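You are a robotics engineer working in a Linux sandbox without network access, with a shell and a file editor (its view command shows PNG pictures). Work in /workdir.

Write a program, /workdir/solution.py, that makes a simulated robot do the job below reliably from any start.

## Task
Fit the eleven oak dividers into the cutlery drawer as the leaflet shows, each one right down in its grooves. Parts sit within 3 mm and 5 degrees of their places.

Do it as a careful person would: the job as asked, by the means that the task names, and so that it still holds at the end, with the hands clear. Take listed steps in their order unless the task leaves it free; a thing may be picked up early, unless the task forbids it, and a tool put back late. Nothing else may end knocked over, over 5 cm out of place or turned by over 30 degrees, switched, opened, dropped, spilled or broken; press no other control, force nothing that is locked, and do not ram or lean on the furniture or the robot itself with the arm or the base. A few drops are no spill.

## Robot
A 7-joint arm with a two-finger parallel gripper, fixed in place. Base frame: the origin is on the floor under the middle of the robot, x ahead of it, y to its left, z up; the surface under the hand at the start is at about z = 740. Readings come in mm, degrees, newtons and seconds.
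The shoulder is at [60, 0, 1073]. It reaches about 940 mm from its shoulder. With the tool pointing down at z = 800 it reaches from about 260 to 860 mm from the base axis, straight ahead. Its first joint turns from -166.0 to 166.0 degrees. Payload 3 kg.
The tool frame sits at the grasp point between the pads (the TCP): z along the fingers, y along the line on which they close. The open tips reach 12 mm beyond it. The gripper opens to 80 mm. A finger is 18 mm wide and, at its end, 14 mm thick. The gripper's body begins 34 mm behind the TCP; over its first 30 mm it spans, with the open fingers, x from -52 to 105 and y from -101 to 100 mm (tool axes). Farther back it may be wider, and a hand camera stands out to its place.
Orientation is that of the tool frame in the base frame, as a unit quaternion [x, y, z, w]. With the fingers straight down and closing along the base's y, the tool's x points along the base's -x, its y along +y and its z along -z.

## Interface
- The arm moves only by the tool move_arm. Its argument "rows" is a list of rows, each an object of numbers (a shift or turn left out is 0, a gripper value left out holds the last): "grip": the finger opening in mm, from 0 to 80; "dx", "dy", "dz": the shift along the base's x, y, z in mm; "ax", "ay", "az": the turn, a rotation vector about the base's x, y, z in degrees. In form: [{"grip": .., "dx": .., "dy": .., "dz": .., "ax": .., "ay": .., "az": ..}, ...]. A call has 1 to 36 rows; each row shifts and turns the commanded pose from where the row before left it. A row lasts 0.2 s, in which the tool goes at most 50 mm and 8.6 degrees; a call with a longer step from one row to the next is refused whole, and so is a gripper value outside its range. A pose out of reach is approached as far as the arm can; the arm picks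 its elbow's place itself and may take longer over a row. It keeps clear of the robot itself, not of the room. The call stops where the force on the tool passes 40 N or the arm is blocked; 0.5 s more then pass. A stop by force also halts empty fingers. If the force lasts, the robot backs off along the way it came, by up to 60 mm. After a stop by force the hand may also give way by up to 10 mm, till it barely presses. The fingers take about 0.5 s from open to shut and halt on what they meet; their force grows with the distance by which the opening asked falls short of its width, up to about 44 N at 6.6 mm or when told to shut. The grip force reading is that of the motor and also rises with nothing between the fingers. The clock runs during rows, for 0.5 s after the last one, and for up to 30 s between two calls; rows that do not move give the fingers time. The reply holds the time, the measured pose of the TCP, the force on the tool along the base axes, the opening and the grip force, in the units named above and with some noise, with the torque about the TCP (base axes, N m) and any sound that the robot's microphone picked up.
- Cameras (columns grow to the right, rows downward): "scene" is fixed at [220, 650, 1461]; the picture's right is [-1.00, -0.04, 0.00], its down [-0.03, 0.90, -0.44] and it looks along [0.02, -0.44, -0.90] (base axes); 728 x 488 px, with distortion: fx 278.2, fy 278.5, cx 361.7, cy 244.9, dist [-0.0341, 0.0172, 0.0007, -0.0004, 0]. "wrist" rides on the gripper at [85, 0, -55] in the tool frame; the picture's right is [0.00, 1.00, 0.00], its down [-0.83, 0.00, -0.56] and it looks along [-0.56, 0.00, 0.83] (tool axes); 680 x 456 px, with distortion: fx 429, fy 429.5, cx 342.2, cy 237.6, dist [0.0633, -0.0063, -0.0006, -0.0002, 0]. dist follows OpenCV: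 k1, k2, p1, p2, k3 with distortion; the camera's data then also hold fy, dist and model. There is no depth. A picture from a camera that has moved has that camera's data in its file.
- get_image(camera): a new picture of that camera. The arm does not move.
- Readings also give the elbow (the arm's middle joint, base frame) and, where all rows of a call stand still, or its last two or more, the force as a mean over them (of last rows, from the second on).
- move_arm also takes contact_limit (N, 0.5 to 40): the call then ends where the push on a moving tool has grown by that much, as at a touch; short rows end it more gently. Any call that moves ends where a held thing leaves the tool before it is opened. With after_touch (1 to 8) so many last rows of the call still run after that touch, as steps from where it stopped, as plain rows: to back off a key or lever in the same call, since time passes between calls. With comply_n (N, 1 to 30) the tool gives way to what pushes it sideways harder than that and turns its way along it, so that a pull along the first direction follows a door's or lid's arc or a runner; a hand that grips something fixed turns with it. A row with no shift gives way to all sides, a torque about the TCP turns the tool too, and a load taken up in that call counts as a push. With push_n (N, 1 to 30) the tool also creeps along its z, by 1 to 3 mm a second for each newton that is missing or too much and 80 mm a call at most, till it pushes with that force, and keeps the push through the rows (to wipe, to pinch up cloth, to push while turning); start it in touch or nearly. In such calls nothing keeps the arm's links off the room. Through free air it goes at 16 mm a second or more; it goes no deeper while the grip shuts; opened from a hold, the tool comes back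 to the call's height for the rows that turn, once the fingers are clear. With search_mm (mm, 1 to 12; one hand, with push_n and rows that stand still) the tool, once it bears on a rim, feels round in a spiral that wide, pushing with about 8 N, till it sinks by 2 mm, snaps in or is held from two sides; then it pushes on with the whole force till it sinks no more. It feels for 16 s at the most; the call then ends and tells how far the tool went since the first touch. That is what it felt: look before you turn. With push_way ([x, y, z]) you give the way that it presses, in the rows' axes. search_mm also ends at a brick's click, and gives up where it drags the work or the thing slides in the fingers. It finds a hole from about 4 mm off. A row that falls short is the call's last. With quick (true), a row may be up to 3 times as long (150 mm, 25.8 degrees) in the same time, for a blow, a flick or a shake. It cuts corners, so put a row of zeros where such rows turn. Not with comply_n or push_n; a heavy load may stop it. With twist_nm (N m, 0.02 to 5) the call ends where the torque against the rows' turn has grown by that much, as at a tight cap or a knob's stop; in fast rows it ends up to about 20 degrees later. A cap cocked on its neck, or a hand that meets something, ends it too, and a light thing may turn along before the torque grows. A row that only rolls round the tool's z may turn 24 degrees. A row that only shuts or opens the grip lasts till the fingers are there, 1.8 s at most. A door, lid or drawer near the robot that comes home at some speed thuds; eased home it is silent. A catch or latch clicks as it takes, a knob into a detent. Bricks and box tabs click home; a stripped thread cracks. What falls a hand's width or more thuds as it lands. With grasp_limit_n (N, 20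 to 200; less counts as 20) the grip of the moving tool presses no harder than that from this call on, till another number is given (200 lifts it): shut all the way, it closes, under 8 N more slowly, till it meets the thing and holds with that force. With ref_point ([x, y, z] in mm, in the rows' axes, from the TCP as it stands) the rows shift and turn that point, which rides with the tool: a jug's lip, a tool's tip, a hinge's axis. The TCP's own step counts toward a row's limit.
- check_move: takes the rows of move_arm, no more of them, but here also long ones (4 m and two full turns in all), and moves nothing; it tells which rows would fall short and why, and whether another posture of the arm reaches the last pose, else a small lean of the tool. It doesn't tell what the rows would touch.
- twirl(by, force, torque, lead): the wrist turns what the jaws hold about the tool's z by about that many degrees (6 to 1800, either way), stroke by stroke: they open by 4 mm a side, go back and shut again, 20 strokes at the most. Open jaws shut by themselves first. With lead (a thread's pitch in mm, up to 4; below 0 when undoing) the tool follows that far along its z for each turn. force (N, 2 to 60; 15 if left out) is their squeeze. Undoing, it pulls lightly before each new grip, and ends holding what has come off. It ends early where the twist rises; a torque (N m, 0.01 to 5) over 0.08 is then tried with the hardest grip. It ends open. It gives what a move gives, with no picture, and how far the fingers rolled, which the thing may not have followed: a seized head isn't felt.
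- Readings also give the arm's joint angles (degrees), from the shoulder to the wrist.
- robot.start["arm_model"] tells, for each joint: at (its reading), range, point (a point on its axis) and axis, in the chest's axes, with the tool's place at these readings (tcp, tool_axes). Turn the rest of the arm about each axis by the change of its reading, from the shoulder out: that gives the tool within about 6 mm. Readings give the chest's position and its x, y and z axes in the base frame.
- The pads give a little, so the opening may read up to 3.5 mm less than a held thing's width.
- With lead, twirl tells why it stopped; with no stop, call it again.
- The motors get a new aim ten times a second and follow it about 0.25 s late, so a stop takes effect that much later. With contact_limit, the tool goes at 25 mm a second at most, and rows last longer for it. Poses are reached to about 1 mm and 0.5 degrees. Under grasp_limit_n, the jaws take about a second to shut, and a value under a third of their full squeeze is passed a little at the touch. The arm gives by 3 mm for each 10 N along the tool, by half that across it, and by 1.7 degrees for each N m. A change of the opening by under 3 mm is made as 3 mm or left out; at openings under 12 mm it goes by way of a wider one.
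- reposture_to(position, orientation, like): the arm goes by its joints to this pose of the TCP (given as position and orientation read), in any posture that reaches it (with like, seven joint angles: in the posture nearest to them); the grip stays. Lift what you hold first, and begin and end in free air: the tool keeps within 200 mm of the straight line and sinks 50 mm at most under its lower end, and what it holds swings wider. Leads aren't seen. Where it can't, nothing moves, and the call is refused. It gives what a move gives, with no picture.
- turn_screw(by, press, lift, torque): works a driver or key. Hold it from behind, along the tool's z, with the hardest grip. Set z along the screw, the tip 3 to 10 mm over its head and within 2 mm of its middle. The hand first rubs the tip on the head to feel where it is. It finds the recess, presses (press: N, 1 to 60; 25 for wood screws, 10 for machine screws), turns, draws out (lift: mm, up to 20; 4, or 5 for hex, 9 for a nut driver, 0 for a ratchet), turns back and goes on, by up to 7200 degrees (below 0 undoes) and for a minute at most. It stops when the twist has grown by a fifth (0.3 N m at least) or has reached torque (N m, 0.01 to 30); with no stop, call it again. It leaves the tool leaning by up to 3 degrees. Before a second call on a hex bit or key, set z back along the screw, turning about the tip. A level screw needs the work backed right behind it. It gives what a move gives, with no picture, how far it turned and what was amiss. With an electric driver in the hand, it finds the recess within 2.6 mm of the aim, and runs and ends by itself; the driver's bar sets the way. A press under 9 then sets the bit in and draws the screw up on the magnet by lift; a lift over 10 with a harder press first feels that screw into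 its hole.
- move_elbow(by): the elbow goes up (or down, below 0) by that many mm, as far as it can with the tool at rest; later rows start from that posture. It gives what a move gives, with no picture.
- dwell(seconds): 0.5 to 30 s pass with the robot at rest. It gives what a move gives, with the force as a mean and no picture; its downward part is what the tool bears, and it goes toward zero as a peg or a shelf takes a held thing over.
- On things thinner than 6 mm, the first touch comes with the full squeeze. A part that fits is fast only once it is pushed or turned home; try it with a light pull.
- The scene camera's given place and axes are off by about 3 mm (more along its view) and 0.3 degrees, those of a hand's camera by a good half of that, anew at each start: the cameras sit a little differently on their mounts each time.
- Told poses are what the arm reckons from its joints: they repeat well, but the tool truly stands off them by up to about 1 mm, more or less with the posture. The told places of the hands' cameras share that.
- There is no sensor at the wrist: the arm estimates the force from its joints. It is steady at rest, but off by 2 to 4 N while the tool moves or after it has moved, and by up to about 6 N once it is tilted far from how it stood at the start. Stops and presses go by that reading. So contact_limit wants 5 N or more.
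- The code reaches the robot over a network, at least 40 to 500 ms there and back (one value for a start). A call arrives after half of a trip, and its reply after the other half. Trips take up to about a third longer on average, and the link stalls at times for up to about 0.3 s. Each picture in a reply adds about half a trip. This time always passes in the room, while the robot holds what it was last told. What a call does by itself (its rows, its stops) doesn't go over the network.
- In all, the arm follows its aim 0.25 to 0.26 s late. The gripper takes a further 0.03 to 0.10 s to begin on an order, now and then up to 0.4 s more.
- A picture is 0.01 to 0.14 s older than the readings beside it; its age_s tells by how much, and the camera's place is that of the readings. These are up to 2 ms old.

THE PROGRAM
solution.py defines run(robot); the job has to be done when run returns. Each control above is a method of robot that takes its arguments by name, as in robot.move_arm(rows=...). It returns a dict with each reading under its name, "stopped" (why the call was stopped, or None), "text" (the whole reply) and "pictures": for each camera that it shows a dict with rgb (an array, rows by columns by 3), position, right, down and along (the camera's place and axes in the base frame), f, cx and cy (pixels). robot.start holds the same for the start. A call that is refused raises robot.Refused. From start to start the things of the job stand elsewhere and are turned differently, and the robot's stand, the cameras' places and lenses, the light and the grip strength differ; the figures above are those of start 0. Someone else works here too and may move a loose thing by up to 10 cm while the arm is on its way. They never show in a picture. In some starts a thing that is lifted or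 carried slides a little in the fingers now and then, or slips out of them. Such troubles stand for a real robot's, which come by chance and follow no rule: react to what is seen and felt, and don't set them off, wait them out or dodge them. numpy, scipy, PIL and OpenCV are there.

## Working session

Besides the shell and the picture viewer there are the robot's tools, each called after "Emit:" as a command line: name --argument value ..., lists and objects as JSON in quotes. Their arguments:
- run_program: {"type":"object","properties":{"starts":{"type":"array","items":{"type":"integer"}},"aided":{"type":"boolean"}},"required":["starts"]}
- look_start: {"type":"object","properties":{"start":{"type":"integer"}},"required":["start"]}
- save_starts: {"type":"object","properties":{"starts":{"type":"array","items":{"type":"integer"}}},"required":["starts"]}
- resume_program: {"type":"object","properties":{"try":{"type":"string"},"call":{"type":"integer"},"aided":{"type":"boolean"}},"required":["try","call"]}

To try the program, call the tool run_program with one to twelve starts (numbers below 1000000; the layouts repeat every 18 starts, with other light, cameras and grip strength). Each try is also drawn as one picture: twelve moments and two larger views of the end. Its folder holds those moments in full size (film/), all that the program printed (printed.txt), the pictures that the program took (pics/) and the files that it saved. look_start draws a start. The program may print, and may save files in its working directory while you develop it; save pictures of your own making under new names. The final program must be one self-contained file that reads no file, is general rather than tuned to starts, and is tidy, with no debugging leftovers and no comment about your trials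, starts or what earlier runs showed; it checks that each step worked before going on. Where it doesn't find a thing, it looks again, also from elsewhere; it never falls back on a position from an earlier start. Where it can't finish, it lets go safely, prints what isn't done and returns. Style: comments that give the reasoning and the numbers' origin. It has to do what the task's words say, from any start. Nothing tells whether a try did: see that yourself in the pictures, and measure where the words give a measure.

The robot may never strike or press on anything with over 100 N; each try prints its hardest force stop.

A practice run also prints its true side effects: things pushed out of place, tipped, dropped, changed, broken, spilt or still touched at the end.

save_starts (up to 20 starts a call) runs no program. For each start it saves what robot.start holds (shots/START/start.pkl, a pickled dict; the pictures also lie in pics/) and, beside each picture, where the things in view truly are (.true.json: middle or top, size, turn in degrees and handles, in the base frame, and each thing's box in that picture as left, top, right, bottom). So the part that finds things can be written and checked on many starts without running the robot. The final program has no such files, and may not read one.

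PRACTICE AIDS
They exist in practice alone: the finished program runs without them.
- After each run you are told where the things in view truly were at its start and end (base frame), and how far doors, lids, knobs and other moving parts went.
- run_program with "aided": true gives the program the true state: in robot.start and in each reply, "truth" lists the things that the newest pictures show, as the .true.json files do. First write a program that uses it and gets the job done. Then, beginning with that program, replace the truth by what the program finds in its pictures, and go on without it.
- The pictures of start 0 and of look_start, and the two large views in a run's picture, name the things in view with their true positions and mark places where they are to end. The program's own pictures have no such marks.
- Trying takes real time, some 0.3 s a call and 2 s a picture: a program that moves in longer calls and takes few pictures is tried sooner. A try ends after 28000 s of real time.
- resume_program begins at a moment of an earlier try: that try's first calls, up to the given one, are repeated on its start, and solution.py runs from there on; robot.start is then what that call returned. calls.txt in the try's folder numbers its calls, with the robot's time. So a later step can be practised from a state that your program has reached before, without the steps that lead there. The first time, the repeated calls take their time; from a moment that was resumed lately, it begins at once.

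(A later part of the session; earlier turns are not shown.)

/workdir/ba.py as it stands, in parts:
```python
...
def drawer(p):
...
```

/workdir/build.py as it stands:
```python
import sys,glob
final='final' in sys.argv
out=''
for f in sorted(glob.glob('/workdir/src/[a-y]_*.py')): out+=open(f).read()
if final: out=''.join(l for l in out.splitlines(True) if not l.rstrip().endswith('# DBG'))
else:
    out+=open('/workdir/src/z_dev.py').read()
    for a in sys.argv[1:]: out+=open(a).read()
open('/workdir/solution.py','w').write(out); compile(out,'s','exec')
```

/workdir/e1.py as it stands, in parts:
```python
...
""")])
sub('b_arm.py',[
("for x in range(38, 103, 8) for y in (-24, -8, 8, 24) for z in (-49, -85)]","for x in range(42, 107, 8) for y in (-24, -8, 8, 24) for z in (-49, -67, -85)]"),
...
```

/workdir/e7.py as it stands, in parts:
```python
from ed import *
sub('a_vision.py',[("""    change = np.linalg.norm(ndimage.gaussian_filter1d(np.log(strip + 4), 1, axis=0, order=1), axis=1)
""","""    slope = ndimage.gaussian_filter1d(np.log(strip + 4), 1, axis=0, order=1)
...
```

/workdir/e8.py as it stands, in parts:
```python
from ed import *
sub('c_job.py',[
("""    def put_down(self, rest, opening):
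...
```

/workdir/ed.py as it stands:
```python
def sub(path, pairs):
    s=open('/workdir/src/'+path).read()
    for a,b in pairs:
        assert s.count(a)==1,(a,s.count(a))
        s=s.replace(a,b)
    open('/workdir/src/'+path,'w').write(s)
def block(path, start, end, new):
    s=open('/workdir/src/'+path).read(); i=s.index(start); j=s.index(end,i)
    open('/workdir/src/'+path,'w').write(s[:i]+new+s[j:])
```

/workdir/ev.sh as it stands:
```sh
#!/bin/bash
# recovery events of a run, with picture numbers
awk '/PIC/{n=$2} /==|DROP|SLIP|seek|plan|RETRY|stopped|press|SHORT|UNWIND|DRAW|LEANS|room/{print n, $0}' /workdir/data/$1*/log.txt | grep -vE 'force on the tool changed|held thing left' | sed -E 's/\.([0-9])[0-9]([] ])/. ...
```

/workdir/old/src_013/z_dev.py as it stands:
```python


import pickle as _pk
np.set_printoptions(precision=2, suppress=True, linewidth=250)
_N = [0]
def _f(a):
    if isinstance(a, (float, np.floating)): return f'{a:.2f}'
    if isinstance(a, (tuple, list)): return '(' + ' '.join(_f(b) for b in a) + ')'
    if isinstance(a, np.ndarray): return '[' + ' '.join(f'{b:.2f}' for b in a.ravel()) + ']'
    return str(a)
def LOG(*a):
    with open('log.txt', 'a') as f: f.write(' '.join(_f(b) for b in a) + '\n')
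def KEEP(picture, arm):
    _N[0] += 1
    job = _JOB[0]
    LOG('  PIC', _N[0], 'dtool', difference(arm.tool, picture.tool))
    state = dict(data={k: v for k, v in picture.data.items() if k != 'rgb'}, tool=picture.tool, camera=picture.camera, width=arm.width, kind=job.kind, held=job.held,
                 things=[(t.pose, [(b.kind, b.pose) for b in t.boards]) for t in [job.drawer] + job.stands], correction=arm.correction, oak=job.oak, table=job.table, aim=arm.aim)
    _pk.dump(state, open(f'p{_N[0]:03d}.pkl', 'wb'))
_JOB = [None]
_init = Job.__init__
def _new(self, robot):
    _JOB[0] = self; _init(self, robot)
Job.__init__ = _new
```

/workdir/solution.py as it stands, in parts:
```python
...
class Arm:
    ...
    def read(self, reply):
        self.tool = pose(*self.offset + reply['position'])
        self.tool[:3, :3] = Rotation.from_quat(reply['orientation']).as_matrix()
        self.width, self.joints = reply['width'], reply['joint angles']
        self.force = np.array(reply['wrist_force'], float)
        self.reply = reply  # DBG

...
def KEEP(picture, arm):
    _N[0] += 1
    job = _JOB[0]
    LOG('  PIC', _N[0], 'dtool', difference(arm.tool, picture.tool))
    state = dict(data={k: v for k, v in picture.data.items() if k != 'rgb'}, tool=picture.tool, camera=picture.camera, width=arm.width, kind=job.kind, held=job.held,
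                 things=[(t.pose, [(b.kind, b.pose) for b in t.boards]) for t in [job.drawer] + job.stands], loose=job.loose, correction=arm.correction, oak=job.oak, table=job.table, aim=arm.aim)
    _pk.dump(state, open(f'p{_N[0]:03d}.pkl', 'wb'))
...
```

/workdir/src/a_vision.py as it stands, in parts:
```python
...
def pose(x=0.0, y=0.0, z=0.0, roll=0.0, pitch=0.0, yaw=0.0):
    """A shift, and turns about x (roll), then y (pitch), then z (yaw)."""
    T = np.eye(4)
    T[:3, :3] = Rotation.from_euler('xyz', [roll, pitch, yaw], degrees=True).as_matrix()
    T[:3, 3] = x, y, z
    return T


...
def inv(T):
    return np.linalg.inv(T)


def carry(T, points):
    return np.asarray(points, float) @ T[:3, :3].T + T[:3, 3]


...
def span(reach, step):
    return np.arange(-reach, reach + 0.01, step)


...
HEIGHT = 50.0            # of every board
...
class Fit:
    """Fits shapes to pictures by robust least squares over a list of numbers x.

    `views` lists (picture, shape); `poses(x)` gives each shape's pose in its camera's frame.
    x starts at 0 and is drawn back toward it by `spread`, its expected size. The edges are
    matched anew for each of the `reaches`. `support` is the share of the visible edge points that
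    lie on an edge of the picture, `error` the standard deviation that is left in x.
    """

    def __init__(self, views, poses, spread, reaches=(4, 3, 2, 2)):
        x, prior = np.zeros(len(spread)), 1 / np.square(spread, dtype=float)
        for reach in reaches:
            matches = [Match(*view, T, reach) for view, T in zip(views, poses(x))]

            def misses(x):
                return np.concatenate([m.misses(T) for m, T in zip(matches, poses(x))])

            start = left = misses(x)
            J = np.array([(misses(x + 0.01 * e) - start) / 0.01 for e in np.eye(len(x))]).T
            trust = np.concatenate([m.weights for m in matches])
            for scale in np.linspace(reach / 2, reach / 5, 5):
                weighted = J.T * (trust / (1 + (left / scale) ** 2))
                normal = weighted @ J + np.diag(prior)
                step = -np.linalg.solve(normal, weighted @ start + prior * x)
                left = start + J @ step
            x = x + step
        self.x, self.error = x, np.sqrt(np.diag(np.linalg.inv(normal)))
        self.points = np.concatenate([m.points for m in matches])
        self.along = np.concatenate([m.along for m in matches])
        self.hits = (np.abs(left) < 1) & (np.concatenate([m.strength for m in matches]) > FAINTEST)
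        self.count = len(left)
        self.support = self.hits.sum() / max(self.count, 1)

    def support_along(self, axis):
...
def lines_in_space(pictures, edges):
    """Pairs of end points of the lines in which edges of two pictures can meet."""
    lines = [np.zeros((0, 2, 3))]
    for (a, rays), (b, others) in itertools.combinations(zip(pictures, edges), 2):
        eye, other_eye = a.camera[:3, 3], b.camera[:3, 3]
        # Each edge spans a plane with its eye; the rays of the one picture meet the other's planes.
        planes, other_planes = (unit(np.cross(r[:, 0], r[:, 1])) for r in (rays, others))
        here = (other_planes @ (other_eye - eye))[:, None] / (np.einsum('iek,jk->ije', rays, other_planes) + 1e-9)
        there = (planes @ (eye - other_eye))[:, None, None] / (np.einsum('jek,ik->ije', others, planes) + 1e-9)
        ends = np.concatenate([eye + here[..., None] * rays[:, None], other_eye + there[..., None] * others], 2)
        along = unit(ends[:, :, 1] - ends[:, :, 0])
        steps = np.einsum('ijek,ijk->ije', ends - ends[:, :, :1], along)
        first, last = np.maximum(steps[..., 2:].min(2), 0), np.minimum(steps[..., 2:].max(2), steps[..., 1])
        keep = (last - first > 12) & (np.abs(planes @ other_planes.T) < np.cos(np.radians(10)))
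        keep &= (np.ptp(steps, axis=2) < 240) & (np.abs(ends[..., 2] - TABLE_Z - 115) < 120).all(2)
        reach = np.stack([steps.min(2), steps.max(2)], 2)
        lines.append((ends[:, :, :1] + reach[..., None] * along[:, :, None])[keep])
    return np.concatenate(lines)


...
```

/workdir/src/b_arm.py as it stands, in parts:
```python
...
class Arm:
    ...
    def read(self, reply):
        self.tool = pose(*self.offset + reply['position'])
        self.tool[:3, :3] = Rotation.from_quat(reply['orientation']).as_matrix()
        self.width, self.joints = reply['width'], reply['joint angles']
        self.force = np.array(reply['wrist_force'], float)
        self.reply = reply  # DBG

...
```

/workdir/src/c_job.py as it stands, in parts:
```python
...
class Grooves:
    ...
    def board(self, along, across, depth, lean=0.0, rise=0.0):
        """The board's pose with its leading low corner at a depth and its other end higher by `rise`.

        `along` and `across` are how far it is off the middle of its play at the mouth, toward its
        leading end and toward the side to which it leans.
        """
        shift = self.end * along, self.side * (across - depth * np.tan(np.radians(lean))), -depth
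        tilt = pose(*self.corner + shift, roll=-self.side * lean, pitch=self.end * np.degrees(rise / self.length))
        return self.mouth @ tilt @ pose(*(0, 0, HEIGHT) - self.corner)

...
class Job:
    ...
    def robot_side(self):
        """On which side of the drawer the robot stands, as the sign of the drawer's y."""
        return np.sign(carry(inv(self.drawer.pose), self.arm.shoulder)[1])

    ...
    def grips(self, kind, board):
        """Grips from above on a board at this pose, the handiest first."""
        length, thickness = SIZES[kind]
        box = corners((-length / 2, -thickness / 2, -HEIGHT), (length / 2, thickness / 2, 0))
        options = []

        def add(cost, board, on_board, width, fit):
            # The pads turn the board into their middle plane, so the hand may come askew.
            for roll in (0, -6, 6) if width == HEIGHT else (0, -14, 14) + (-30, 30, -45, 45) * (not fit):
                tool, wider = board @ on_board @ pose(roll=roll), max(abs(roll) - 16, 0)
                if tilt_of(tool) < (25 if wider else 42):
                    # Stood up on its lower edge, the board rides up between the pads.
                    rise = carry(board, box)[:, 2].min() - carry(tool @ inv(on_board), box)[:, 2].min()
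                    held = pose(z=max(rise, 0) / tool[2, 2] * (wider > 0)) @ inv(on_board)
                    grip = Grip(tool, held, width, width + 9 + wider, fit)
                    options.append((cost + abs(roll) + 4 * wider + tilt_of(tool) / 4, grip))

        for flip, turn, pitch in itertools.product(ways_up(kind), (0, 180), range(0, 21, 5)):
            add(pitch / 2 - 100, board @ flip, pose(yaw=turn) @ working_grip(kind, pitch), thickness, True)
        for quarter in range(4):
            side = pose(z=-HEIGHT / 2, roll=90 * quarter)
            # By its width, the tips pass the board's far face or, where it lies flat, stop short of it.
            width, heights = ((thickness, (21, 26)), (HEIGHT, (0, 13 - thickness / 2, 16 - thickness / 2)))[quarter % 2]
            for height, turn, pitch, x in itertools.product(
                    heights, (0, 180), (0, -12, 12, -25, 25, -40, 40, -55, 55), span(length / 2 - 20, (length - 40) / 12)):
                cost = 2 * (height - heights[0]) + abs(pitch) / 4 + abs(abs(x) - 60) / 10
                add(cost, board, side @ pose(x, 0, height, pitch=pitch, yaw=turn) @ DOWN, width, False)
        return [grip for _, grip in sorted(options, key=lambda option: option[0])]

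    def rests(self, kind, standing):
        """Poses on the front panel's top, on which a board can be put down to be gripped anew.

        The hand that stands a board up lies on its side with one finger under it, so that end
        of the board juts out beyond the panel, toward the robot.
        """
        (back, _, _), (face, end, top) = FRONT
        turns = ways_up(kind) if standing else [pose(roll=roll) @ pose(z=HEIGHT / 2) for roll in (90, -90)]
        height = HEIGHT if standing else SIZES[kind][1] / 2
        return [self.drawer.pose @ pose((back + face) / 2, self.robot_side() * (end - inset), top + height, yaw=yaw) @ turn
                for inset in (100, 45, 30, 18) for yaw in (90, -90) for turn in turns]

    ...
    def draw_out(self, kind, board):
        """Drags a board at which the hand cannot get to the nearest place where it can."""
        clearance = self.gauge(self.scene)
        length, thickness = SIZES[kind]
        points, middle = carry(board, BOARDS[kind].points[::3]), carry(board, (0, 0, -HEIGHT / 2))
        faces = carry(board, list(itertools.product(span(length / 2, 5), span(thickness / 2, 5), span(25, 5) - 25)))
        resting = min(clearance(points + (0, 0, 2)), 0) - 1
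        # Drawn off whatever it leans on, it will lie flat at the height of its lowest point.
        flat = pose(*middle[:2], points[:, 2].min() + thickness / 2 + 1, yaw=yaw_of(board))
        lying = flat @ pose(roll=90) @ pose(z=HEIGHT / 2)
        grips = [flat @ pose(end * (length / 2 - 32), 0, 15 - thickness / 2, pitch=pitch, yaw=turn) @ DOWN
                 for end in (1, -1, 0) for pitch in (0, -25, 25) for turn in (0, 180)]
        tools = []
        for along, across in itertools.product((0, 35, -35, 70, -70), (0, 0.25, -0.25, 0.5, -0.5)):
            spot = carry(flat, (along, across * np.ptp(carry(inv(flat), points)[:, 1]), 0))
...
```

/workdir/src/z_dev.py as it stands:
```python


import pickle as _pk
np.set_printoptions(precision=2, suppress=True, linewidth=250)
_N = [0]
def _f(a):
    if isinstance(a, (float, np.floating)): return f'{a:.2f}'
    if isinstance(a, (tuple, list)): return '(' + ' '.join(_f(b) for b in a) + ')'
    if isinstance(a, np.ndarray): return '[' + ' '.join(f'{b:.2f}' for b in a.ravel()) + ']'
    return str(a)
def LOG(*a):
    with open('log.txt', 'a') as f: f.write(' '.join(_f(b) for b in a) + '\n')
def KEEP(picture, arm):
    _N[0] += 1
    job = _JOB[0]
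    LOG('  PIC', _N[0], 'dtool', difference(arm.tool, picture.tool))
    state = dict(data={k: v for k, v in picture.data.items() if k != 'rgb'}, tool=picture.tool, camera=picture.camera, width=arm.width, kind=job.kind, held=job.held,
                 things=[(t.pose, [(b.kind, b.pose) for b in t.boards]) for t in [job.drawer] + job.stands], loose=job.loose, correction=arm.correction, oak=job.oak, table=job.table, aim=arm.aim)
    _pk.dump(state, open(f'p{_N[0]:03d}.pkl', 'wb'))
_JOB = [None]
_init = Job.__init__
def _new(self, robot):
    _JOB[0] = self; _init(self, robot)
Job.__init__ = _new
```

```bash
cd /workdir && cp -r runs/032_* data/ && ./ev.sh 032 200; grep -n -A14 "^ plan" data/032_start1/log.txt | cut -c1-170 | head -60
```

```text
6  seek 4 ()
10  seek 4 (([357.3 -28.6 -18.5 -47.1 0.0 57.5] 761 0.7 -6.08) ..
16  seek 4 (([302.2 -121.2 -21.3 44.8 6.1 -120.3] 758 0.7 -4.92) ..
16  plan 10.0 False [61.6 0.0 -13.8 0.0 -0.0 180.0] tilt 6.1 rest ([-233.0 -38.0 87.0 0.0 0.0 90.0] 0.00)
22  seek 4 (([315.6 -123.7 -14.3 -0.6 -2.9 58.5] 861 0.8 -3.20) ..
22  plan 10.0 True [25.6 -0.0 -4.0 0.0 -20.0 180.0] tilt 17.0 rest False
30  UNWIND (57.3 -28.2 1.5 137.8 0.6 70.4 -0.30) [-0.1 -0.2 0.1 -0.1 -0.0 -0.0] 995.1 None
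35  seek 4 (([-233.3 -35.7 87.5 0.1 0.1 -90.3] 712 0.8 -5.30) ..
35  plan 10.0 True [-15.6 0.0 -4.0 0.0 -0.0 0.0] tilt 0.2 rest False
39  press 0 -0.5 True [0.2 2.1 2.5]
57: plan 10.00 False [61.60 0.00 -13.87 0.00 -0.00 180.00] tilt 6.17 rest ([-233.00 -38.00 87.00 0.00 0.00 90.00] 0.00)
58-  mv 9 e [-0.01 0.32 0.30 0.08 0.26 -0.09] F [-1.00 1.30 0.80] M (0.01 0.03 0.12) w 0.00 j (-16 20 14 133 -6 23 -14) t 894.80 
59-  grip 48.00 48.10 0.10 F [-0.90 1.40 0.80]
60-  mv 3 e [-0.22 0.31 0.03 0.09 0.14 -0.09] F [-1.10 2.00 -0.10] M (-0.17 -0.10 -0.04) w 48.10 j (-13 27 11 130 -9 18 -12) t 897.50 
61-  mv 7 e [0.52 0.42 0.39 0.09 0.14 -0.09] F [-1.00 0.70 0.20] M (0.01 -0.15 0.04) w 48.10 j (-12 31 10 129 -10 15 -11) t 899.70 
62-  grip 0 16.20 32.10 F [-0.90 -2.30 13.50]
63-  grip 48.10 48.50 0.00 F [-1.60 1.00 0.80]
64-  mv 4 e [-0.11 -0.19 0.07 0.12 -0.09 0.15] F [-1.30 1.70 -1.00] M (-0.08 0.00 0.00) w 48.50 j (-14 26 11 131 -8 18 -12) t 904.90 
65-  mv 15 e [0.07 0.06 0.36 -0.11 -0.05 -0.25] F [-1.10 0.80 0.70] M (-0.02 -0.10 -0.01) w 48.50 j (0 -21 28 139 11 60 -26) t 908.70 
66-  PIC 17 dtool [0.13 -0.96 -0.11 0.14 -0.05 0.04]
67- confirm drawer [531.07 308.01 806.47 0.00 0.00 -43.46] 0.94 (0.96 635) (0.93 1118) 0.90
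68-  mv 16 e [0.06 -0.31 -0.57 -0.01 0.11 0.12] F [0.40 0.40 0.90] M (0.06 0.04 0.08) w 48.50 j (-14 23 13 101 -6 56 -13) t 913.50 
69-  PIC 18 dtool [-0.29 0.11 0.36 0.06 -0.02 0.02]
70- confirm stand of lengthwise boards [780.17 6.35 794.26 0.00 0.00 10.49] 0.66 (0.66 661) (0.66 149) 0.89
71-  mv 10 e [-0.01 0.20 0.35 -0.25 -0.26 -0.06] F [0.00 2.50 0.20] M (-0.20 0.13 0.07) w 48.50 j (-25 8 16 121 -3 51 -61) t 916.90 
--
83: plan 10.00 True [25.60 -0.00 -4.00 0.00 -20.00 180.00] tilt 17.08 rest False
84-  mv 35 e [-0.02 -0.49 0.01 -0.23 -0.07 -0.08] F [-0.30 1.50 0.80] M (-0.07 -0.03 0.19) w 48.50 j (-12 36 17 84 -10 78 -174) t 940.40 
85-  mv 9 e [-0.58 0.49 -0.36 0.15 -0.03 -0.03] F [-0.30 1.80 -0.60] M (-0.05 0.05 0.11) w 48.50 j (-10 45 17 83 -17 71 -184) t 943.00 
86-  grip 19.00 18.50 0.10 F [-1.40 1.50 -0.90]
87-  mv 3 e [-0.08 -0.49 -0.29 0.15 -0.03 -0.03] F [-1.50 1.10 0.30] M (-0.19 -0.02 0.06) w 18.50 j (-11 47 16 86 -18 66 -183) t 945.50 
88-  mv 6 e [0.45 0.00 -0.35 0.15 -0.03 -0.03] F [-1.20 2.00 0.10] M (-0.29 -0.15 0.17) w 18.50 j (-11 48 16 88 -18 63 -183) t 947.50 
89-  grip 0 9.70 31.70 F [-1.00 2.00 0.40]
90-  mv 5 e [-0.35 -0.40 0.15 0.15 -0.03 -0.03] F [-0.30 1.50 -0.90] M (-0.07 -0.08 0.08) w 9.70 j (-12 46 17 89 -18 65 -183) t 950.50 
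91-  mv 17 e [0.48 0.16 -0.12 -0.03 -0.03 0.07] F [-0.60 1.40 0.30] M (-0.12 0.06 0.09) w 9.70 j (-11 32 17 95 6 68 -134) t 954.70 
92-  PIC 23 dtool [2.42 -0.98 -0.50 -0.03 -0.08 0.07]
93- follow drawer [0.01 -0.18 0.16 -0.01] err [0.11 0.09 0.07 0.03] sup 0.91 (0.94 433) (0.89 397)
94-  mv 11 e [0.36 -0.27 -0.12 -0.03 -0.03 0.08] F [-0.40 2.40 -0.80] M (-0.10 0.11 0.05) w 9.70 j (-3 11 28 128 17 51 -123) t 957.90 
95-  PIC 24 dtool [1.54 -0.86 -0.63 -0.01 -0.04 0.06]
96-   kept 85 101 moved 89 95 [-3.45 0.19 1.14 0.63 -0.18 -0.01]
97-  held [-3.36 0.18 0.00 0.61 -0.00 0.03] sup (0.50 6) (0.00 5) (0.91 90)
--
141: plan 10.00 True [-15.60 0.00 -4.00 0.00 -0.00 0.00] tilt 0.24 rest False
142-  mv 35 e [-0.82 0.30 0.32 -0.11 -0.01 0.04] F [-0.10 2.60 0.40] M (-0.15 0.03 0.17) w 19.50 j (92 8 -34 128 6 46 -171) t 1026.80 
143-  mv 3 e [-0.05 -0.15 0.24 -0.17 0.05 0.04] F [-1.40 1.90 0.80] M (-0.19 -0.13 0.16) w 19.50 j (92 8 -34 128 6 46 -173) t 1028.20 
144-  grip 19.00 19.50 0.00 F [-1.10 1.70 0.60]
145-  mv 3 e [-0.44 -0.36 -0.26 -0.17 0.05 -0.11] F [-0.30 1.30 1.40] M (-0.07 0.00 -0.06) w 19.50 j (90 13 -32 129 10 40 -176) t 1030.60 
146-  mv 6 e [-0.55 0.04 -0.16 -0.17 0.05 -0.11] F [-0.50 2.10 -0.20] M (-0.05 -0.01 0.06) w 19.50 j (88 16 -30 129 13 37 -178) t 1032.50 
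147-  grip 0 9.40 31.60 F [-0.10 2.30 0.20]
148-  mv 5 e [-0.95 -0.36 -0.16 0.19 0.08 0.04] F [-0.80 1.20 -0.40] M (-0.07 -0.02 0.06) w 9.40 j (88 13 -31 129 10 40 -176) t 1035.50 
149-  mv 20 e [-0.37 -0.48 0.33 0.11 -0.04 0.34] F [-1.10 1.10 -0.60] M (-0.09 0.06 0.10) w 9.40 j (63 26 -52 117 27 49 -142) t 1040.30 
150-  PIC 36 dtool [1.57 -0.20 -0.03 0.07 0.06 0.02]
151- follow drawer [0.10 -0.36 0.02 -0.07] err [0.06 0.08 0.07 0.03] sup 0.80 (0.77 337) (0.83 383)
152-  mv 11 e [0.23 0.12 -0.48 -0.30 -0.13 0.16] F [-1.80 1.50 -0.50] M (-0.04 -0.14 0.05) w 9.40 j (93 7 -56 136 8 40 -106) t 1043.50 
153-  PIC 37 dtool [1.37 -0.43 0.45 0.09 0.03 0.08]
154-   kept 161 161 moved 162 163 [2.53 -0.27 -0.25 0.71 -0.14 0.17]
155-  held [2.53 -0.27 -0.25 0.71 -0.14 0.17] sup (0.99 68) (1.00 5) (1.00 90)
```

```bash
cd /workdir && python build.py && cat cov.py | head -40; (timeout 400 python cov2.py 1 240 > v/c1.txt & timeout 400 python cov.py 2 240 > v/c2.txt; wait; tail -n 14 v/c1.txt; tail -12 v/c2.txt)
```

```text
from mock import *
import collections,sys
rng=np.random.default_rng(int(sys.argv[1])); res=collections.Counter(); t0=time.time()
while time.time()-t0<float(sys.argv[2]):
    s=int(rng.integers(18)); k=int(rng.integers(11)); job=job_of(s,k); pl=PLACES[k]; kind=pl.kind; L,th=SIZES[kind]; D=job.drawer.pose
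    cl=job.gauge([job.drawer]+job.stands); dst=D@pl.pose; zone=sys.argv[3].split(',')[rng.integers(len(sys.argv[3].split(',')))]
    fill=poses_from(span(L/2,L/40),span(25,5),[0],[0],[0],[0])[1][:,:3]
    for _ in range(60):
        u=rng.random(); c=(1-u)*job.src[:2,3]+u*dst[:2,3]+rng.normal(0,30,2)
        dy=wrap(2*(yaw_of(dst)-yaw_of(job.src)))/2; yaw=yaw_of(job.src)+u*dy+rng.normal(0,20)
        z={'table':740,'floor':752,'top':rng.choice([796,802,808])}[zone]
        F=pose(*c,z+th/2,yaw=yaw); q=carry(inv(D),F[:3,3]); inside=abs(q[0])<210 and abs(q[1])<107
        if zone!='top' and inside!=(zone=='floor'): continue
        pts=carry(F,fill+(0,0,-th/2+.6))
        if cl(pts)<0.3 or not job.off_leaflet(pts): continue
        if zone=='top' and max(cl(pts[fill[:,0]>10]-(0,0,1.5)),cl(pts[fill[:,0]<-10]-(0,0,1.5)))>0: continue
        break
    else: continue
    B=F@pose(roll=rng.choice([90,-90]))@pose(z=25); job.travel=lambda *a:None; job.drag=lambda *a:None
    g,r=job.plan(kind,B); out='grip' if g else None
    if g: out+=' stand' if abs(r[2,2])>.9 else ' flat'
    else:
        try: job.draw_out(kind,B); g,r=job.plan(kind,pose(z=-1)@job.loose); out='drag' if g else 'drag-nogrip'
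        except Trouble: out='FAIL'
    res[zone,out]+=1
    if out in('FAIL','drag-nogrip'): print(out,s,k,zone,q[:2].round(),round(wrap(2*(yaw-yaw_of(D)))/2),'side',job.robot_side(),flush=True)
print(sorted(res.items()))
push-nogrip 9 8 -1 90 r 799.0 to drawer -1.0 (np.float64(880.0), 9)
push-nogrip 15 9 -1 90 r 814.0 to drawer -1.0 (np.float64(889.0), 9)
push-nogrip 15 9 -1 90 r 814.0 to drawer -1.0 (np.float64(900.0), 9)
push-nogrip 11 2 -1 55 r 792.0 to drawer 1.0 (np.float64(834.0), 9)
push-nogrip 16 8 -1 90 r 857.0 to drawer -1.0 (np.float64(922.0), 9)
push-nogrip 16 9 -1 90 r 849.0 to drawer -1.0 (np.float64(917.0), 9)
push-nogrip 15 7 -1 41 r 844.0 to drawer -1.0 (np.float64(926.0), 9)
push-nogrip 10 2 -1 62 r 813.0 to drawer 1.0 (np.float64(866.0), 9)
push-nogrip 14 9 -1 90 r 797.0 to drawer -1.0 (np.float64(886.0), 9)
push-nogrip 3 9 -1 90 r 843.0 to drawer -1.0 (np.float64(934.0), 9)
push-nogrip 6 8 -1 90 r 743.0 to drawer -1.0 (np.float64(816.0), 9)
push-nogrip 9 7 -1 59 r 870.0 to drawer -1.0 (np.float64(970.0), 9)
push-nogrip 9 7 -1 40 r 870.0 to drawer -1.0 (np.float64(971.0), 9)
[(('aslant', 'grip'), 21), (('aslant', 'push'), 42), (('aslant', 'push-nogrip'), 5), (('flat', 'grip'), 44), (('flat', 'push'), 12), (('flat', 'push-nogrip'), 9)]Traceback (most recent call last):
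  File "/workdir/cov.py", line 6, in <module>
    cl=job.gauge([job.drawer]+job.stands); dst=D@pl.pose; zone=sys.argv[3].split(',')[rng.integers(len(sys.argv[3].split(',')))]
                                                               ~~~~~~~~^^^
IndexError: list index out of range
```

```bash
cd /workdir && (timeout 400 python cov.py 2 200 table,floor,top > v/c2.txt & python build.py final && python - <<'E'
import ast,re
s=open('/workdir/solution.py').read()
print(len(s.splitlines()),'lines; longest',max(map(len,s.splitlines())))
for i,l in enumerate(s.splitlines(),1):
    if len(l)>112: print(i,len(l),l[:60])
names=re.findall(r'def (\w+)|^(\w+) =',s,re.M)
for a,b in names:
    n=a or b
    if len(re.findall(r'\b'+n+r'\b',s))<2: print('unused',n)
for n in set(re.findall(r'self\.(\w+)',s)):
    if len(re.findall(r'\.'+n+r'\b',s))<2: print('attr once',n)
print([l for l in s.splitlines() if re.search(r'LOG|KEEP|DBG|open\(|pickle|start \d|trial|run \d',l)])
E
python -m pyflakes solution.py; python -m pycodestyle --max-line-length=120 solution.py | head; wait; tail -12 v/c2.txt)
```

```text
1727 lines; longest 123
593 114         here = (other_planes @ (other_eye - eye))[:, None] /
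950 114         tilt = pose(*self.corner + shift, roll=-self.side * 
1340 120             width, heights = ((thickness, (21, 26)), (HEIGHT
1342 123                     heights, (0, 180), (0, -12, 12, -25, 25,
1356 123         return [self.drawer.pose @ pose((back + face) / 2, s
1401 116         faces = carry(board, list(itertools.product(span(len
attr once doubtful
attr once insert
attr once as_seen
attr once force
attr once seek
attr once survey
attr once pick
attr once push_out
attr once lower
attr once grips
attr once way_round
attr once draw_out
attr once hover
attr once retrieve
attr once plan
attr once error
attr once enter
attr once make_room
attr once calibrate
['                # The fingertips start 6 mm behind the board and have to cover some of its end face.']
FAIL 1 2 table [-293.   58.] -80 side -1.0
FAIL 1 2 table [-303.  110.] 90 side -1.0
FAIL 6 0 table [-277.   16.] 90 side -1.0
[(('floor', 'grip flat'), 1), (('floor', 'grip stand'), 7), (('table', 'FAIL'), 3), (('table', 'drag'), 11), (('table', 'grip flat'), 1), (('table', 'grip stand'), 1), (('top', 'drag'), 1), (('top', 'grip stand'), 37)]
python3.13: No module named pyflakes
python3.13: No module named pycodestyle
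```

```bash
cd /workdir && grep -n "\.error\|\.force\|\.points\b.*fit\|fit\.points\|\.count\b" src/*.py | grep -v DBG; python - <<'E'
from ed import *
sub('b_arm.py',[("        self.force = np.array(reply['wrist_force'], float)\n","        self.force = np.array(reply['wrist_force'], float)  # DBG\n")])
sub('a_vision.py',[
("""    matched anew for each of the `reaches`. `support` is the share of the visible edge points that
    lie on an edge of the picture, `error` the standard deviation that is left in x.
""","""    matched anew for each of the `reaches`. `hits` tells which of the visible edge points lie on an
    edge of the picture, and `support` is their share.
"""),
("""        self.x, self.error = x, np.sqrt(np.diag(np.linalg.inv(normal)))
        self.points = np.concatenate([m.points for m in matches])
""","""        self.x = x
        self.error = np.sqrt(np.diag(np.linalg.inv(normal)))  # DBG
"""),
("""        self.count = len(left)
        self.support = self.hits.sum() / max(self.count, 1)
""","""        self.count = len(left)  # DBG
        self.support = self.hits.sum() / max(len(left), 1)
"""),
("""        here = (other_planes @ (other_eye - eye))[:, None] / (np.einsum('iek,jk->ije', rays, other_planes) + 1e-9)
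        there = (planes @ (eye - other_eye))[:, None, None] / (np.einsum('jek,ik->ije', others, planes) + 1e-9)
""","""        base = other_eye - eye
        here = (other_planes @ base)[:, None] / (np.einsum('iek,jk->ije', rays, other_planes) + 1e-9)
        there = (planes @ -base)[:, None, None] / (np.einsum('jek,ik->ije', others, planes) + 1e-9)
"""),
])
sub('c_job.py',[
("""        tilt = pose(*self.corner + shift, roll=-self.side * lean, pitch=self.end * np.degrees(rise / self.length))
""","""        pitch = self.end * np.degrees(rise / self.length)
        tilt = pose(*self.corner + shift, roll=-self.side * lean, pitch=pitch)
"""),
("""        for quarter in range(4):
            side = pose(z=-HEIGHT / 2, roll=90 * quarter)
            # By its width, the tips pass the board's far face or, where it lies flat, stop short of it.
            width, heights = ((thickness, (21, 26)), (HEIGHT, (0, 13 - thickness / 2, 16 - thickness / 2)))[quarter % 2]
            for height, turn, pitch, x in itertools.product(
                    heights, (0, 180), (0, -12, 12, -25, 25, -40, 40, -55, 55), span(length / 2 - 20, (length - 40) / 12)):
""","""        # The opening, and the heights of the TCP over the board's middle. By its width, the tips
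        # pass the board's far face or, where it lies flat, stop short of it.
        by_faces, by_width = (thickness, (21, 26)), (HEIGHT, (0, 13 - thickness / 2, 16 - thickness / 2))
        pitches, spots = (0, -12, 12, -25, 25, -40, 40, -55, 55), span(length / 2 - 20, (length - 40) / 12)
        for quarter, (width, heights) in enumerate((by_faces, by_width) * 2):
            side = pose(z=-HEIGHT / 2, roll=90 * quarter)
            for height, turn, pitch, x in itertools.product(heights, (0, 180), pitches, spots):
"""),
("""        return [self.drawer.pose @ pose((back + face) / 2, self.robot_side() * (end - inset), top + height, yaw=yaw) @ turn
""","""        middle = self.drawer.pose @ pose((back + face) / 2, 0, top + height)
        return [middle @ pose(y=self.robot_side() * (end - inset), yaw=yaw) @ turn
"""),
("""        faces = carry(board, list(itertools.product(span(length / 2, 5), span(thickness / 2, 5), span(25, 5) - 25)))
""","""        grid = itertools.product(span(length / 2, 5), span(thickness / 2, 5), np.linspace(-HEIGHT, 0, 11))
        faces = carry(board, list(grid))
"""),
])
E
grep -n "fit\.points\|\.points" src/c_job.py | grep -i fit; python build.py final; sed -n '/^    def grips/,/^    def put_down/p' solution.py
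```

```text
src/a_vision.py:368:        self.x, self.error = x, np.sqrt(np.diag(np.linalg.inv(normal)))
src/a_vision.py:372:        self.count = len(left)
src/a_vision.py:373:        self.support = self.hits.sum() / max(self.count, 1)
src/b_arm.py:84:        self.force = np.array(reply['wrist_force'], float)
152:            LOG(' confirm', thing.name, parts_of(fit.pose), fit.support, fit.support_along(0), fit.support_along(1), fit.count / len(thing.shape().points))  # DBG
    def grips(self, kind, board):
        """Grips from above on a board at this pose, the handiest first."""
        length, thickness = SIZES[kind]
        box = corners((-length / 2, -thickness / 2, -HEIGHT), (length / 2, thickness / 2, 0))
        options = []

        def add(cost, board, on_board, width, fit):
            # The pads turn the board into their middle plane, so the hand may come askew.
            for roll in (0, -6, 6) if width == HEIGHT else (0, -14, 14) + (-30, 30, -45, 45) * (not fit):
                tool, wider = board @ on_board @ pose(roll=roll), max(abs(roll) - 16, 0)
                if tilt_of(tool) < (25 if wider else 42):
                    # Stood up on its lower edge, the board rides up between the pads.
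                    rise = carry(board, box)[:, 2].min() - carry(tool @ inv(on_board), box)[:, 2].min()
                    held = pose(z=max(rise, 0) / tool[2, 2] * (wider > 0)) @ inv(on_board)
                    grip = Grip(tool, held, width, width + 9 + wider, fit)
                    options.append((cost + abs(roll) + 4 * wider + tilt_of(tool) / 4, grip))

        for flip, turn, pitch in itertools.product(ways_up(kind), (0, 180), range(0, 21, 5)):
            add(pitch / 2 - 100, board @ flip, pose(yaw=turn) @ working_grip(kind, pitch), thickness, True)
        # The opening, and the heights of the TCP over the board's middle. By its width, the tips
        # pass the board's far face or, where it lies flat, stop short of it.
        by_faces, by_width = (thickness, (21, 26)), (HEIGHT, (0, 13 - thickness / 2, 16 - thickness / 2))
        pitches, spots = (0, -12, 12, -25, 25, -40, 40, -55, 55), span(length / 2 - 20, (length - 40) / 12)
        for quarter, (width, heights) in enumerate((by_faces, by_width) * 2):
            side = pose(z=-HEIGHT / 2, roll=90 * quarter)
            for height, turn, pitch, x in itertools.product(heights, (0, 180), pitches, spots):
                cost = 2 * (height - heights[0]) + abs(pitch) / 4 + abs(abs(x) - 60) / 10
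                add(cost, board, side @ pose(x, 0, height, pitch=pitch, yaw=turn) @ DOWN, width, False)
        return [grip for _, grip in sorted(options, key=lambda option: option[0])]

    def rests(self, kind, standing):
        """Poses on the front panel's top, on which a board can be put down to be gripped anew.

        The hand that stands a board up lies on its side with one finger under it, so that end
        of the board juts out beyond the panel, toward the robot.
        """
        (back, _, _), (face, end, top) = FRONT
        turns = ways_up(kind) if standing else [pose(roll=roll) @ pose(z=HEIGHT / 2) for roll in (90, -90)]
        height = HEIGHT if standing else SIZES[kind][1] / 2
        middle = self.drawer.pose @ pose((back + face) / 2, 0, top + height)
        return [middle @ pose(y=self.robot_side() * (end - inset), yaw=yaw) @ turn
                for inset in (100, 45, 30, 18) for yaw in (90, -90) for turn in turns]

    def plan(self, kind, board):
        """A grip on the loose board, and where to put it down unless that grip will do for fitting."""
        arm, clearance = self.arm, self.gauge(self.scene)
        toward_robot = self.drawer.pose[:3, 1] * self.robot_side()
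        grips = [grip for grip in self.grips(kind, board) if arm.reaches(grip.tool)
                 and all(gap(grip.tool @ MOUNT, tool @ MOUNT)[0] > 20 for tool in self.missed)]
        # The fingers have to be free all the way from open to shut.
        hands = {opening: np.concatenate([hand_points(w) for w in np.arange(opening, width + 4, -14)])
                 for opening, width in {(grip.opening, grip.width) for grip in grips}}

        @functools.cache
        def room(i):
            """How far a grip keeps off other things, and its palm and camera off the board."""
            grip = grips[i]
            hand = carry(grip.tool, hands[grip.opening])
            behind = hand[hands[grip.opening][:, 2] < -30]
            own = distances(carry(inv(board), behind), BOARDS[kind].boxes).min() - 2
            return min(clearance(hand), own) if self.off_leaflet(hand) else -1

        def handy(tool, opening):
            upright = tilt_of(tool) < 58 and abs(tool[2, 1]) < 0.1 and arm.reaches(tool)
            sideways = abs(tool[2, 1]) > 0.99 and tool[:3, 0] @ toward_robot > 0.88
            hand = carry(tool, hands[opening])
            return (upright or sideways) and clearance(hand) > 4 and self.off_leaflet(hand)

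        # What cannot be stood up at once is first laid flat where the hand is free to choose.
        for standing, margin in ((True, 2.5), (True, 0.6), (False, 2.5), (False, 0.6)):
            rests = self.rests(kind, standing)
            for i, grip in enumerate(grips):
                if room(i) > margin:
                    if grip.fit:
                        return grip, None
                    for rest in rests:
                        if handy(rest @ inv(grip.held), grip.opening):
                            return grip, rest
        return None, None

    def draw_out(self, kind, board):
        """Drags a board at which the hand cannot get to the nearest place where it can."""
        clearance = self.gauge(self.scene)
        length, thickness = SIZES[kind]
        points, middle = carry(board, BOARDS[kind].points[::3]), carry(board, (0, 0, -HEIGHT / 2))
        grid = itertools.product(span(length / 2, 5), span(thickness / 2, 5), np.linspace(-HEIGHT, 0, 11))
        faces = carry(board, list(grid))
        resting = min(clearance(points + (0, 0, 2)), 0) - 1
        # Drawn off whatever it leans on, it will lie flat at the height of its lowest point.
        flat = pose(*middle[:2], points[:, 2].min() + thickness / 2 + 1, yaw=yaw_of(board))
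        lying = flat @ pose(roll=90) @ pose(z=HEIGHT / 2)
        grips = [flat @ pose(end * (length / 2 - 32), 0, 15 - thickness / 2, pitch=pitch, yaw=turn) @ DOWN
                 for end in (1, -1, 0) for pitch in (0, -25, 25) for turn in (0, 180)]
        tools = []
        for along, across in itertools.product((0, 35, -35, 70, -70), (0, 0.25, -0.25, 0.5, -0.5)):
            spot = carry(flat, (along, across * np.ptp(carry(inv(flat), points)[:, 1]), 0))
            near = faces[np.linalg.norm((faces - spot)[:, :2], axis=1) < 14, 2]
            if len(near):
                # Beside the drawer, the hand only fits if it is about square to it.
                tip = pose(*spot[:2], near.max() - 2, yaw=yaw_of(self.drawer.pose))
                leans = poses_from([0], [0], [0], [0], (0, -10, 10, -22, 22, -35, 35),
                                   np.add.outer((0, 6, -6, 15, -15), (0, 90, 180, 270)).ravel())[0]
                tools += list(tip @ leans @ pose(z=TIP + 3) @ DOWN)

        def free(tool, hand):
            placed = carry(tool, hand)
            return self.arm.reaches(tool, 4) and clearance(placed) > 1.5 and self.off_leaflet(placed)

        def on_table(point):
            """The table's edge is not known, but the table is as deep as the front panel is wide."""
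            x, y, _ = carry(inv(self.drawer.pose), point)
            return y * self.robot_side() < 130 and abs(x) < 500

        def promising(shift):
            there = carry(pose(*shift) @ lying, BOARDS[kind].points[::3])
            return (on_table(middle + shift) and clearance(there) > -0.5 and self.off_leaflet(there)
                    and any(free(pose(*shift) @ grip, opened) for grip in grips))

        shut, opened = hand_points(0), hand_points(HEIGHT + 9)
        tools = [tool for tool in tools if free(tool, shut)]
        steps = sorted(itertools.product(span(195, 15), span(195, 15), [0]), key=np.linalg.norm)[5:]
        for shift in filter(promising, steps @ flat[:3, :3].T):
            end = pose(*shift)
            way = [between(end, np.eye(4), share) for share in np.linspace(0, 1, 16)]
            if all(clearance(carry(T, points) + (0, 0, 2)) > resting for T in way):
                for tool in tools:
                    if on_table(carry(end @ tool, (0, 0, TIP))) and all(free(T @ tool, shut) for T in way):
                        self.travel(pose(z=62) @ tool)
                        self.drag(tool, shift)
                        self.loose = end @ lying
                        return
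        raise Trouble(f'the {kind} lies where the hand cannot get at it')

    def push_out(self, kind, board, stand):
        """Pushes a board that lies between others along its length until one end juts out.

        Dragged under the fingertips, it would take the stand along.
        """
        arm, clearance, shut = self.arm, self.gauge(self.scene), hand_points(0)
        half, middle = SIZES[kind][0] / 2, carry(board, (0, 0, -HEIGHT / 2))
        # Toward the robot, if the far end is within reach: the end that juts out has to be.
        for turn, pitch, yaw in itertools.product((180, 0), (0, -12, 12, -24, 24, -33, -42), (0, 180, 90, 270)):
            ahead = pose(*middle, yaw=self.outward(board, 0) + turn)
            # The stand's boards end 115 mm from its middle, and the palm needs 7 cm beyond that.
            shift = 185 - half + carry(inv(ahead), stand.pose[:3, 3])[0]
            face = carry(inv(ahead) @ board, [(0, 0, -z) for z in range(5, 50, 5)])
            lean = pose(pitch=-pitch) @ pose(yaw=yaw) @ DOWN
            tips = carry(lean, shut[shut[:, 2] == TIP])
            for across, height in itertools.product((0, 5, -5, 10, -10), (-6, -2, 4, 9)):
                # The fingertips start 6 mm behind the board and have to cover some of its end face.
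                at = np.array([-half - 6 - tips[:, 0].max(), across, height - tips[tips[:, 0].argmax(), 2]])
                if not ((face[:, 2] > height + 1) & (np.abs(face[:, 1] - across) < tips[:, 1].max())).any():
                    continue
                way = [ahead @ pose(*at + (x, 0, 0)) @ lean for x in np.linspace(0, shift + 6, 8)]
                if all(arm.reaches(T, 4) and clearance(carry(T, shut)) > 2 and self.off_leaflet(carry(T, shut))
                       for T in way):
                    self.travel(pose(z=62) @ way[0])
                    arm.grip(0)
                    if arm.move(way[0], step=5, contact_limit=10):
                        arm.move(way[-1], step=4, contact_limit=10)
                    arm.move(pose(*-6 * ahead[:3, 0]) @ arm.aim, pose(z=62) @ arm.aim, step=8)
                    self.loose = pose(*shift * ahead[:3, 0]) @ board
                    return
        raise Trouble(f'the {kind} lies in its stand where the hand cannot get at it')

    def put_down(self, rest, opening):
```

```bash
cd /workdir && ls data | grep 028; grep -n "stopped" data/028_start114/log.txt | grep -v "force on the tool changed" | cut -c1-250 | head; grep -n -B6 -A3 "stopped" data/028_start116/log.txt | grep -B6 -A3 -E "stopped" | grep -v "changed" | grep -B6 -A3 stopped | cut -c1-220 | head -40; awk '/^  (mv|grip)/{ if (match($0,/F \[[^]]*\]/)) {split(substr($0,RSTART+3,RLENGTH-4),f," "); m=sqrt(f[1]^2+f[2]^2+f[3]^2); if (m>18) print FILENAME, FNR, m, substr($0,1,150)} }' data/028_start11[46]/log.txt | head -20
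```

```text
028_start108
028_start109
028_start110
028_start111
028_start112
028_start113
028_start114
028_start115
028_start116
265-  mv 4 e [-0.49 0.03 0.34 0.10 0.13 -0.08] F [-2.00 0.80 -0.90] M (-0.05 -0.17 -0.15) w 19.70 j (77 14 -29 141 18 27 -11) t 364.90 
266-  mv 3 e [0.16 0.12 0.60 0.07 0.09 -0.16] F [-0.10 0.90 -0.60] M (-0.04 0.01 -0.09) w 19.70 j (79 10 -32 142 12 30 -7) t 366.70 
267-  grip 0 0.00 19.40 F [-0.10 0.90 -0.90]
268-  mv 4 e [-0.40 -0.30 0.20 0.17 0.19 0.17] F [-1.10 0.80 0.10] M (-0.23 -0.32 0.10) w 0.00 j (76 16 -30 132 15 34 -9) t 370.60 
269-  mv 12 e [-0.60 -0.40 -0.10 0.17 0.19 0.17] F [-0.50 0.40 1.70] M (-0.10 0.06 0.22) w 0.00 j (74 24 -26 131 23 28 -15) t 374.30 
271- press 0 0.20 True [-0.70 1.50 0.70]
272:  mv 6 e [-0.70 -0.20 -62.30 0.11 0.04 0.27] F [-0.20 0.70 1.50] M (-0.13 -0.11 0.13) w 0.00 j (73 25 -25 131 23 28 -15) t 379.00 stopped in row 2: the force on the tool passed its limit at 40 N (the readings are fro
273-== three-slot divider
274-  mv 19 e [-0.48 -0.94 -0.94 -0.16 0.04 0.30] F [-0.20 0.60 0.30] M (0.11 -0.14 -0.03) w 0.00 j (103 22 -16 112 8 47 24) t 384.10 
275-  grip 20.00 20.00 0.00 F [-0.10 0.50 0.30]
```

```bash
cd /workdir && sed -n '270,272p' data/028_start116/log.txt | cut -c1-700; grep -n "stopped" data/028_start114/log.txt | cut -c1-60,130-330 | grep -v "changed by" | head; grep -c . data/028_start114/calls.txt; grep -i "stop" data/028_start114/calls.txt | head -3; awk '/^ press/{print $0}' data/028_start11[46]/log.txt | head -30; grep "stopped" data/028_start114/log.txt | sed -E 's/.*(stopped.*)/\1/' | cut -c1-140 | sort | uniq -c | sort -rn | head -20
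```

```text
  mv 12 e [-0.70 -0.30 7.20 0.15 -0.06 0.17] F [-0.70 1.50 0.70] M (-0.14 -0.05 0.11) w 0.00 j (73 25 -25 131 23 28 -15) t 377.70 stopped in row 11: the force on the tool changed by as much as was asked; the commanded pose now lies on the row's line, as far along as the tool got
 press 0 0.20 True [-0.70 1.50 0.70]
  mv 6 e [-0.70 -0.20 -62.30 0.11 0.04 0.27] F [-0.20 0.70 1.50] M (-0.13 -0.11 0.13) w 0.00 j (73 25 -25 131 23 28 -15) t 379.00 stopped in row 2: the force on the tool passed its limit at 40 N (the readings are from after the stop); the commanded pose is now the measured one
379
 press 0 -1.29 True [0.40 -1.20 1.50]
 press 0 -1.34 True [0.40 0.50 2.20]
 press 0 -0.57 True [-0.70 -0.80 1.90]
 press 28 -0.81 True [0.00 -0.90 -0.20]
 press 28 -0.45 True [0.80 -0.40 0.00]
 press 0 -0.60 True [1.00 -0.40 1.80]
 press 0 -0.74 True [1.20 -0.40 0.10]
 press 0 -0.58 True [3.00 -0.90 -0.10]
 press 0 -0.33 True [1.20 -0.70 1.00]
 press 0 -0.91 True [1.40 0.50 -0.30]
 press 0 -0.54 True [0.60 -1.00 0.60]
 press 0 -0.64 True [-1.80 -0.30 2.60]
 press 0 -1.04 True [-0.70 0.20 2.60]
 press 0 0.20 True [-0.70 1.50 0.70]
 press 28 -0.11 True [-0.10 0.70 0.60]
 press 28 -0.13 True [-0.20 1.60 -0.20]
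 press 0 -0.57 True [-1.00 0.20 2.00]
 press 0 -0.14 True [-0.70 0.50 2.40]
 press 0 -0.13 True [-1.50 0.90 2.10]
 press 0 -0.26 True [-1.10 0.80 2.10]
 press 0 -0.44 True [-0.80 1.70 1.10]
 press 0 -0.28 True [-0.90 -0.30 5.00]
      5 stopped in row 11: the force on the tool changed by as much as was asked; the commanded pose now lies on the row's line, as far along as the
      3 stopped in row 10: the force on the tool changed by as much as was asked; the commanded pose now lies on the row's line, as far along as the
      2 stopped in row 12: the force on the tool changed by as much as was asked; the commanded pose now lies on the row's line, as far along as the
      1 stopped in row 13: the force on the tool changed by as much as was asked; the commanded pose now lies on the row's line, as far along as the
```

```bash
cd /workdir && grep -n "^  grip" data/028_start114/log.txt | awk '{print $1,$3,$4,$5,$7,$8,$9}' | paste -sd'|' | fold -w 220; head -5 data/028_start114/calls.txt; ls data/028_start114 | grep -v pkl; cat data/028_start114/printed.txt | head
```

```text
31: 20.00 19.90 0.00 [1.40 -0.50 -1.50]|37: 0 11.50 30.70 [-0.30 -1.50 -0.40]|40: 20.00 19.60 0.10 [1.20 -0.50 -0.90]|47: 0 11.50 31.60 [0.70 0.30 0.30]|78: 15 14.70 0.00 [0.30 -0.70 -0.10]|81: 0 0.00 23.80 [0.50 -0.40 -
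1.40]|90: 20.00 19.90 0.00 [1.20 -1.40 -1.20]|96: 0 11.50 31.00 [1.50 -0.90 1.70]|131: 20.00 19.60 0.10 [1.30 0.10 1.30]|134: 0 0.00 24.10 [1.20 0.10 -1.90]|142: 20.00 19.90 0.10 [1.80 -0.30 -1.50]|148: 0 11.50 31.00 [1.
00 0.60 0.20]|183: 20.00 19.60 0.10 [0.50 -0.70 2.30]|186: 0 0.00 24.30 [-0.40 -0.40 -2.50]|194: 20.00 19.90 0.10 [1.30 -0.70 -1.80]|200: 0 9.40 31.50 [1.50 -1.20 1.70]|235: 20.00 19.60 0.00 [0.80 1.10 0.60]|238: 0 0.00 
24.20 [0.40 -0.70 -3.20]|246: 20.00 19.90 0.20 [1.80 -0.90 -1.40]|252: 0 9.40 30.70 [-0.70 0.70 0.00]|287: 20.00 19.60 0.10 [0.50 -1.00 0.20]|290: 0 0.00 24.10 [1.10 0.50 -2.70]|298: 20.00 19.90 0.10 [0.30 0.50 -2.20]|30
4: 0 9.40 31.20 [1.10 -0.10 -0.30]|339: 20.00 20.60 0.10 [1.90 -0.50 -0.30]|342: 0 0.00 21.40 [0.70 -0.70 -2.00]|350: 20.00 19.90 0.10 [-0.40 0.40 -0.50]|356: 0 9.40 30.90 [0.90 -1.00 0.30]|391: 20.00 20.60 0.10 [-0.10 -
0.70 0.30]|394: 0 0.00 21.70 [0.90 -0.30 -1.60]|402: 20.00 19.90 0.00 [-0.70 0.30 -1.20]|408: 0 9.40 30.80 [-0.30 -0.50 1.00]|443: 20.00 20.60 0.10 [1.40 -0.90 -0.10]|446: 0 0.00 21.30 [-0.50 0.10 -2.60]|454: 20.00 19.90
 0.10 [0.10 0.00 -1.60]|460: 0 9.40 30.90 [-0.10 -1.30 0.20]|495: 20.00 19.60 0.00 [0.80 -0.30 -1.00]|498: 0 0.00 24.50 [0.80 -0.60 -2.40]|506: 20.00 19.90 0.10 [-0.50 0.70 -0.40]|512: 0 9.40 31.30 [0.10 -0.70 1.60]|547:
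 20.00 19.60 0.00 [1.10 -1.50 0.80]|550: 0 0.00 24.40 [0.30 -0.40 -2.10]|558: 20.00 19.90 0.00 [0.20 0.30 0.30]|564: 0 9.40 31.20 [0.30 -0.60 0.40]|599: 20.00 19.60 0.10 [0.40 -1.20 1.20]|602: 0 0.00 24.10 [1.00 0.20 -1.
30]
1 2.4 s move_arm
2 2.5 s get_image
3 5.7 s move_arm
4 5.8 s get_image
5 9.1 s move_arm
calls.txt
film
film.png
log.txt
pics
printed.txt
solution.py
```

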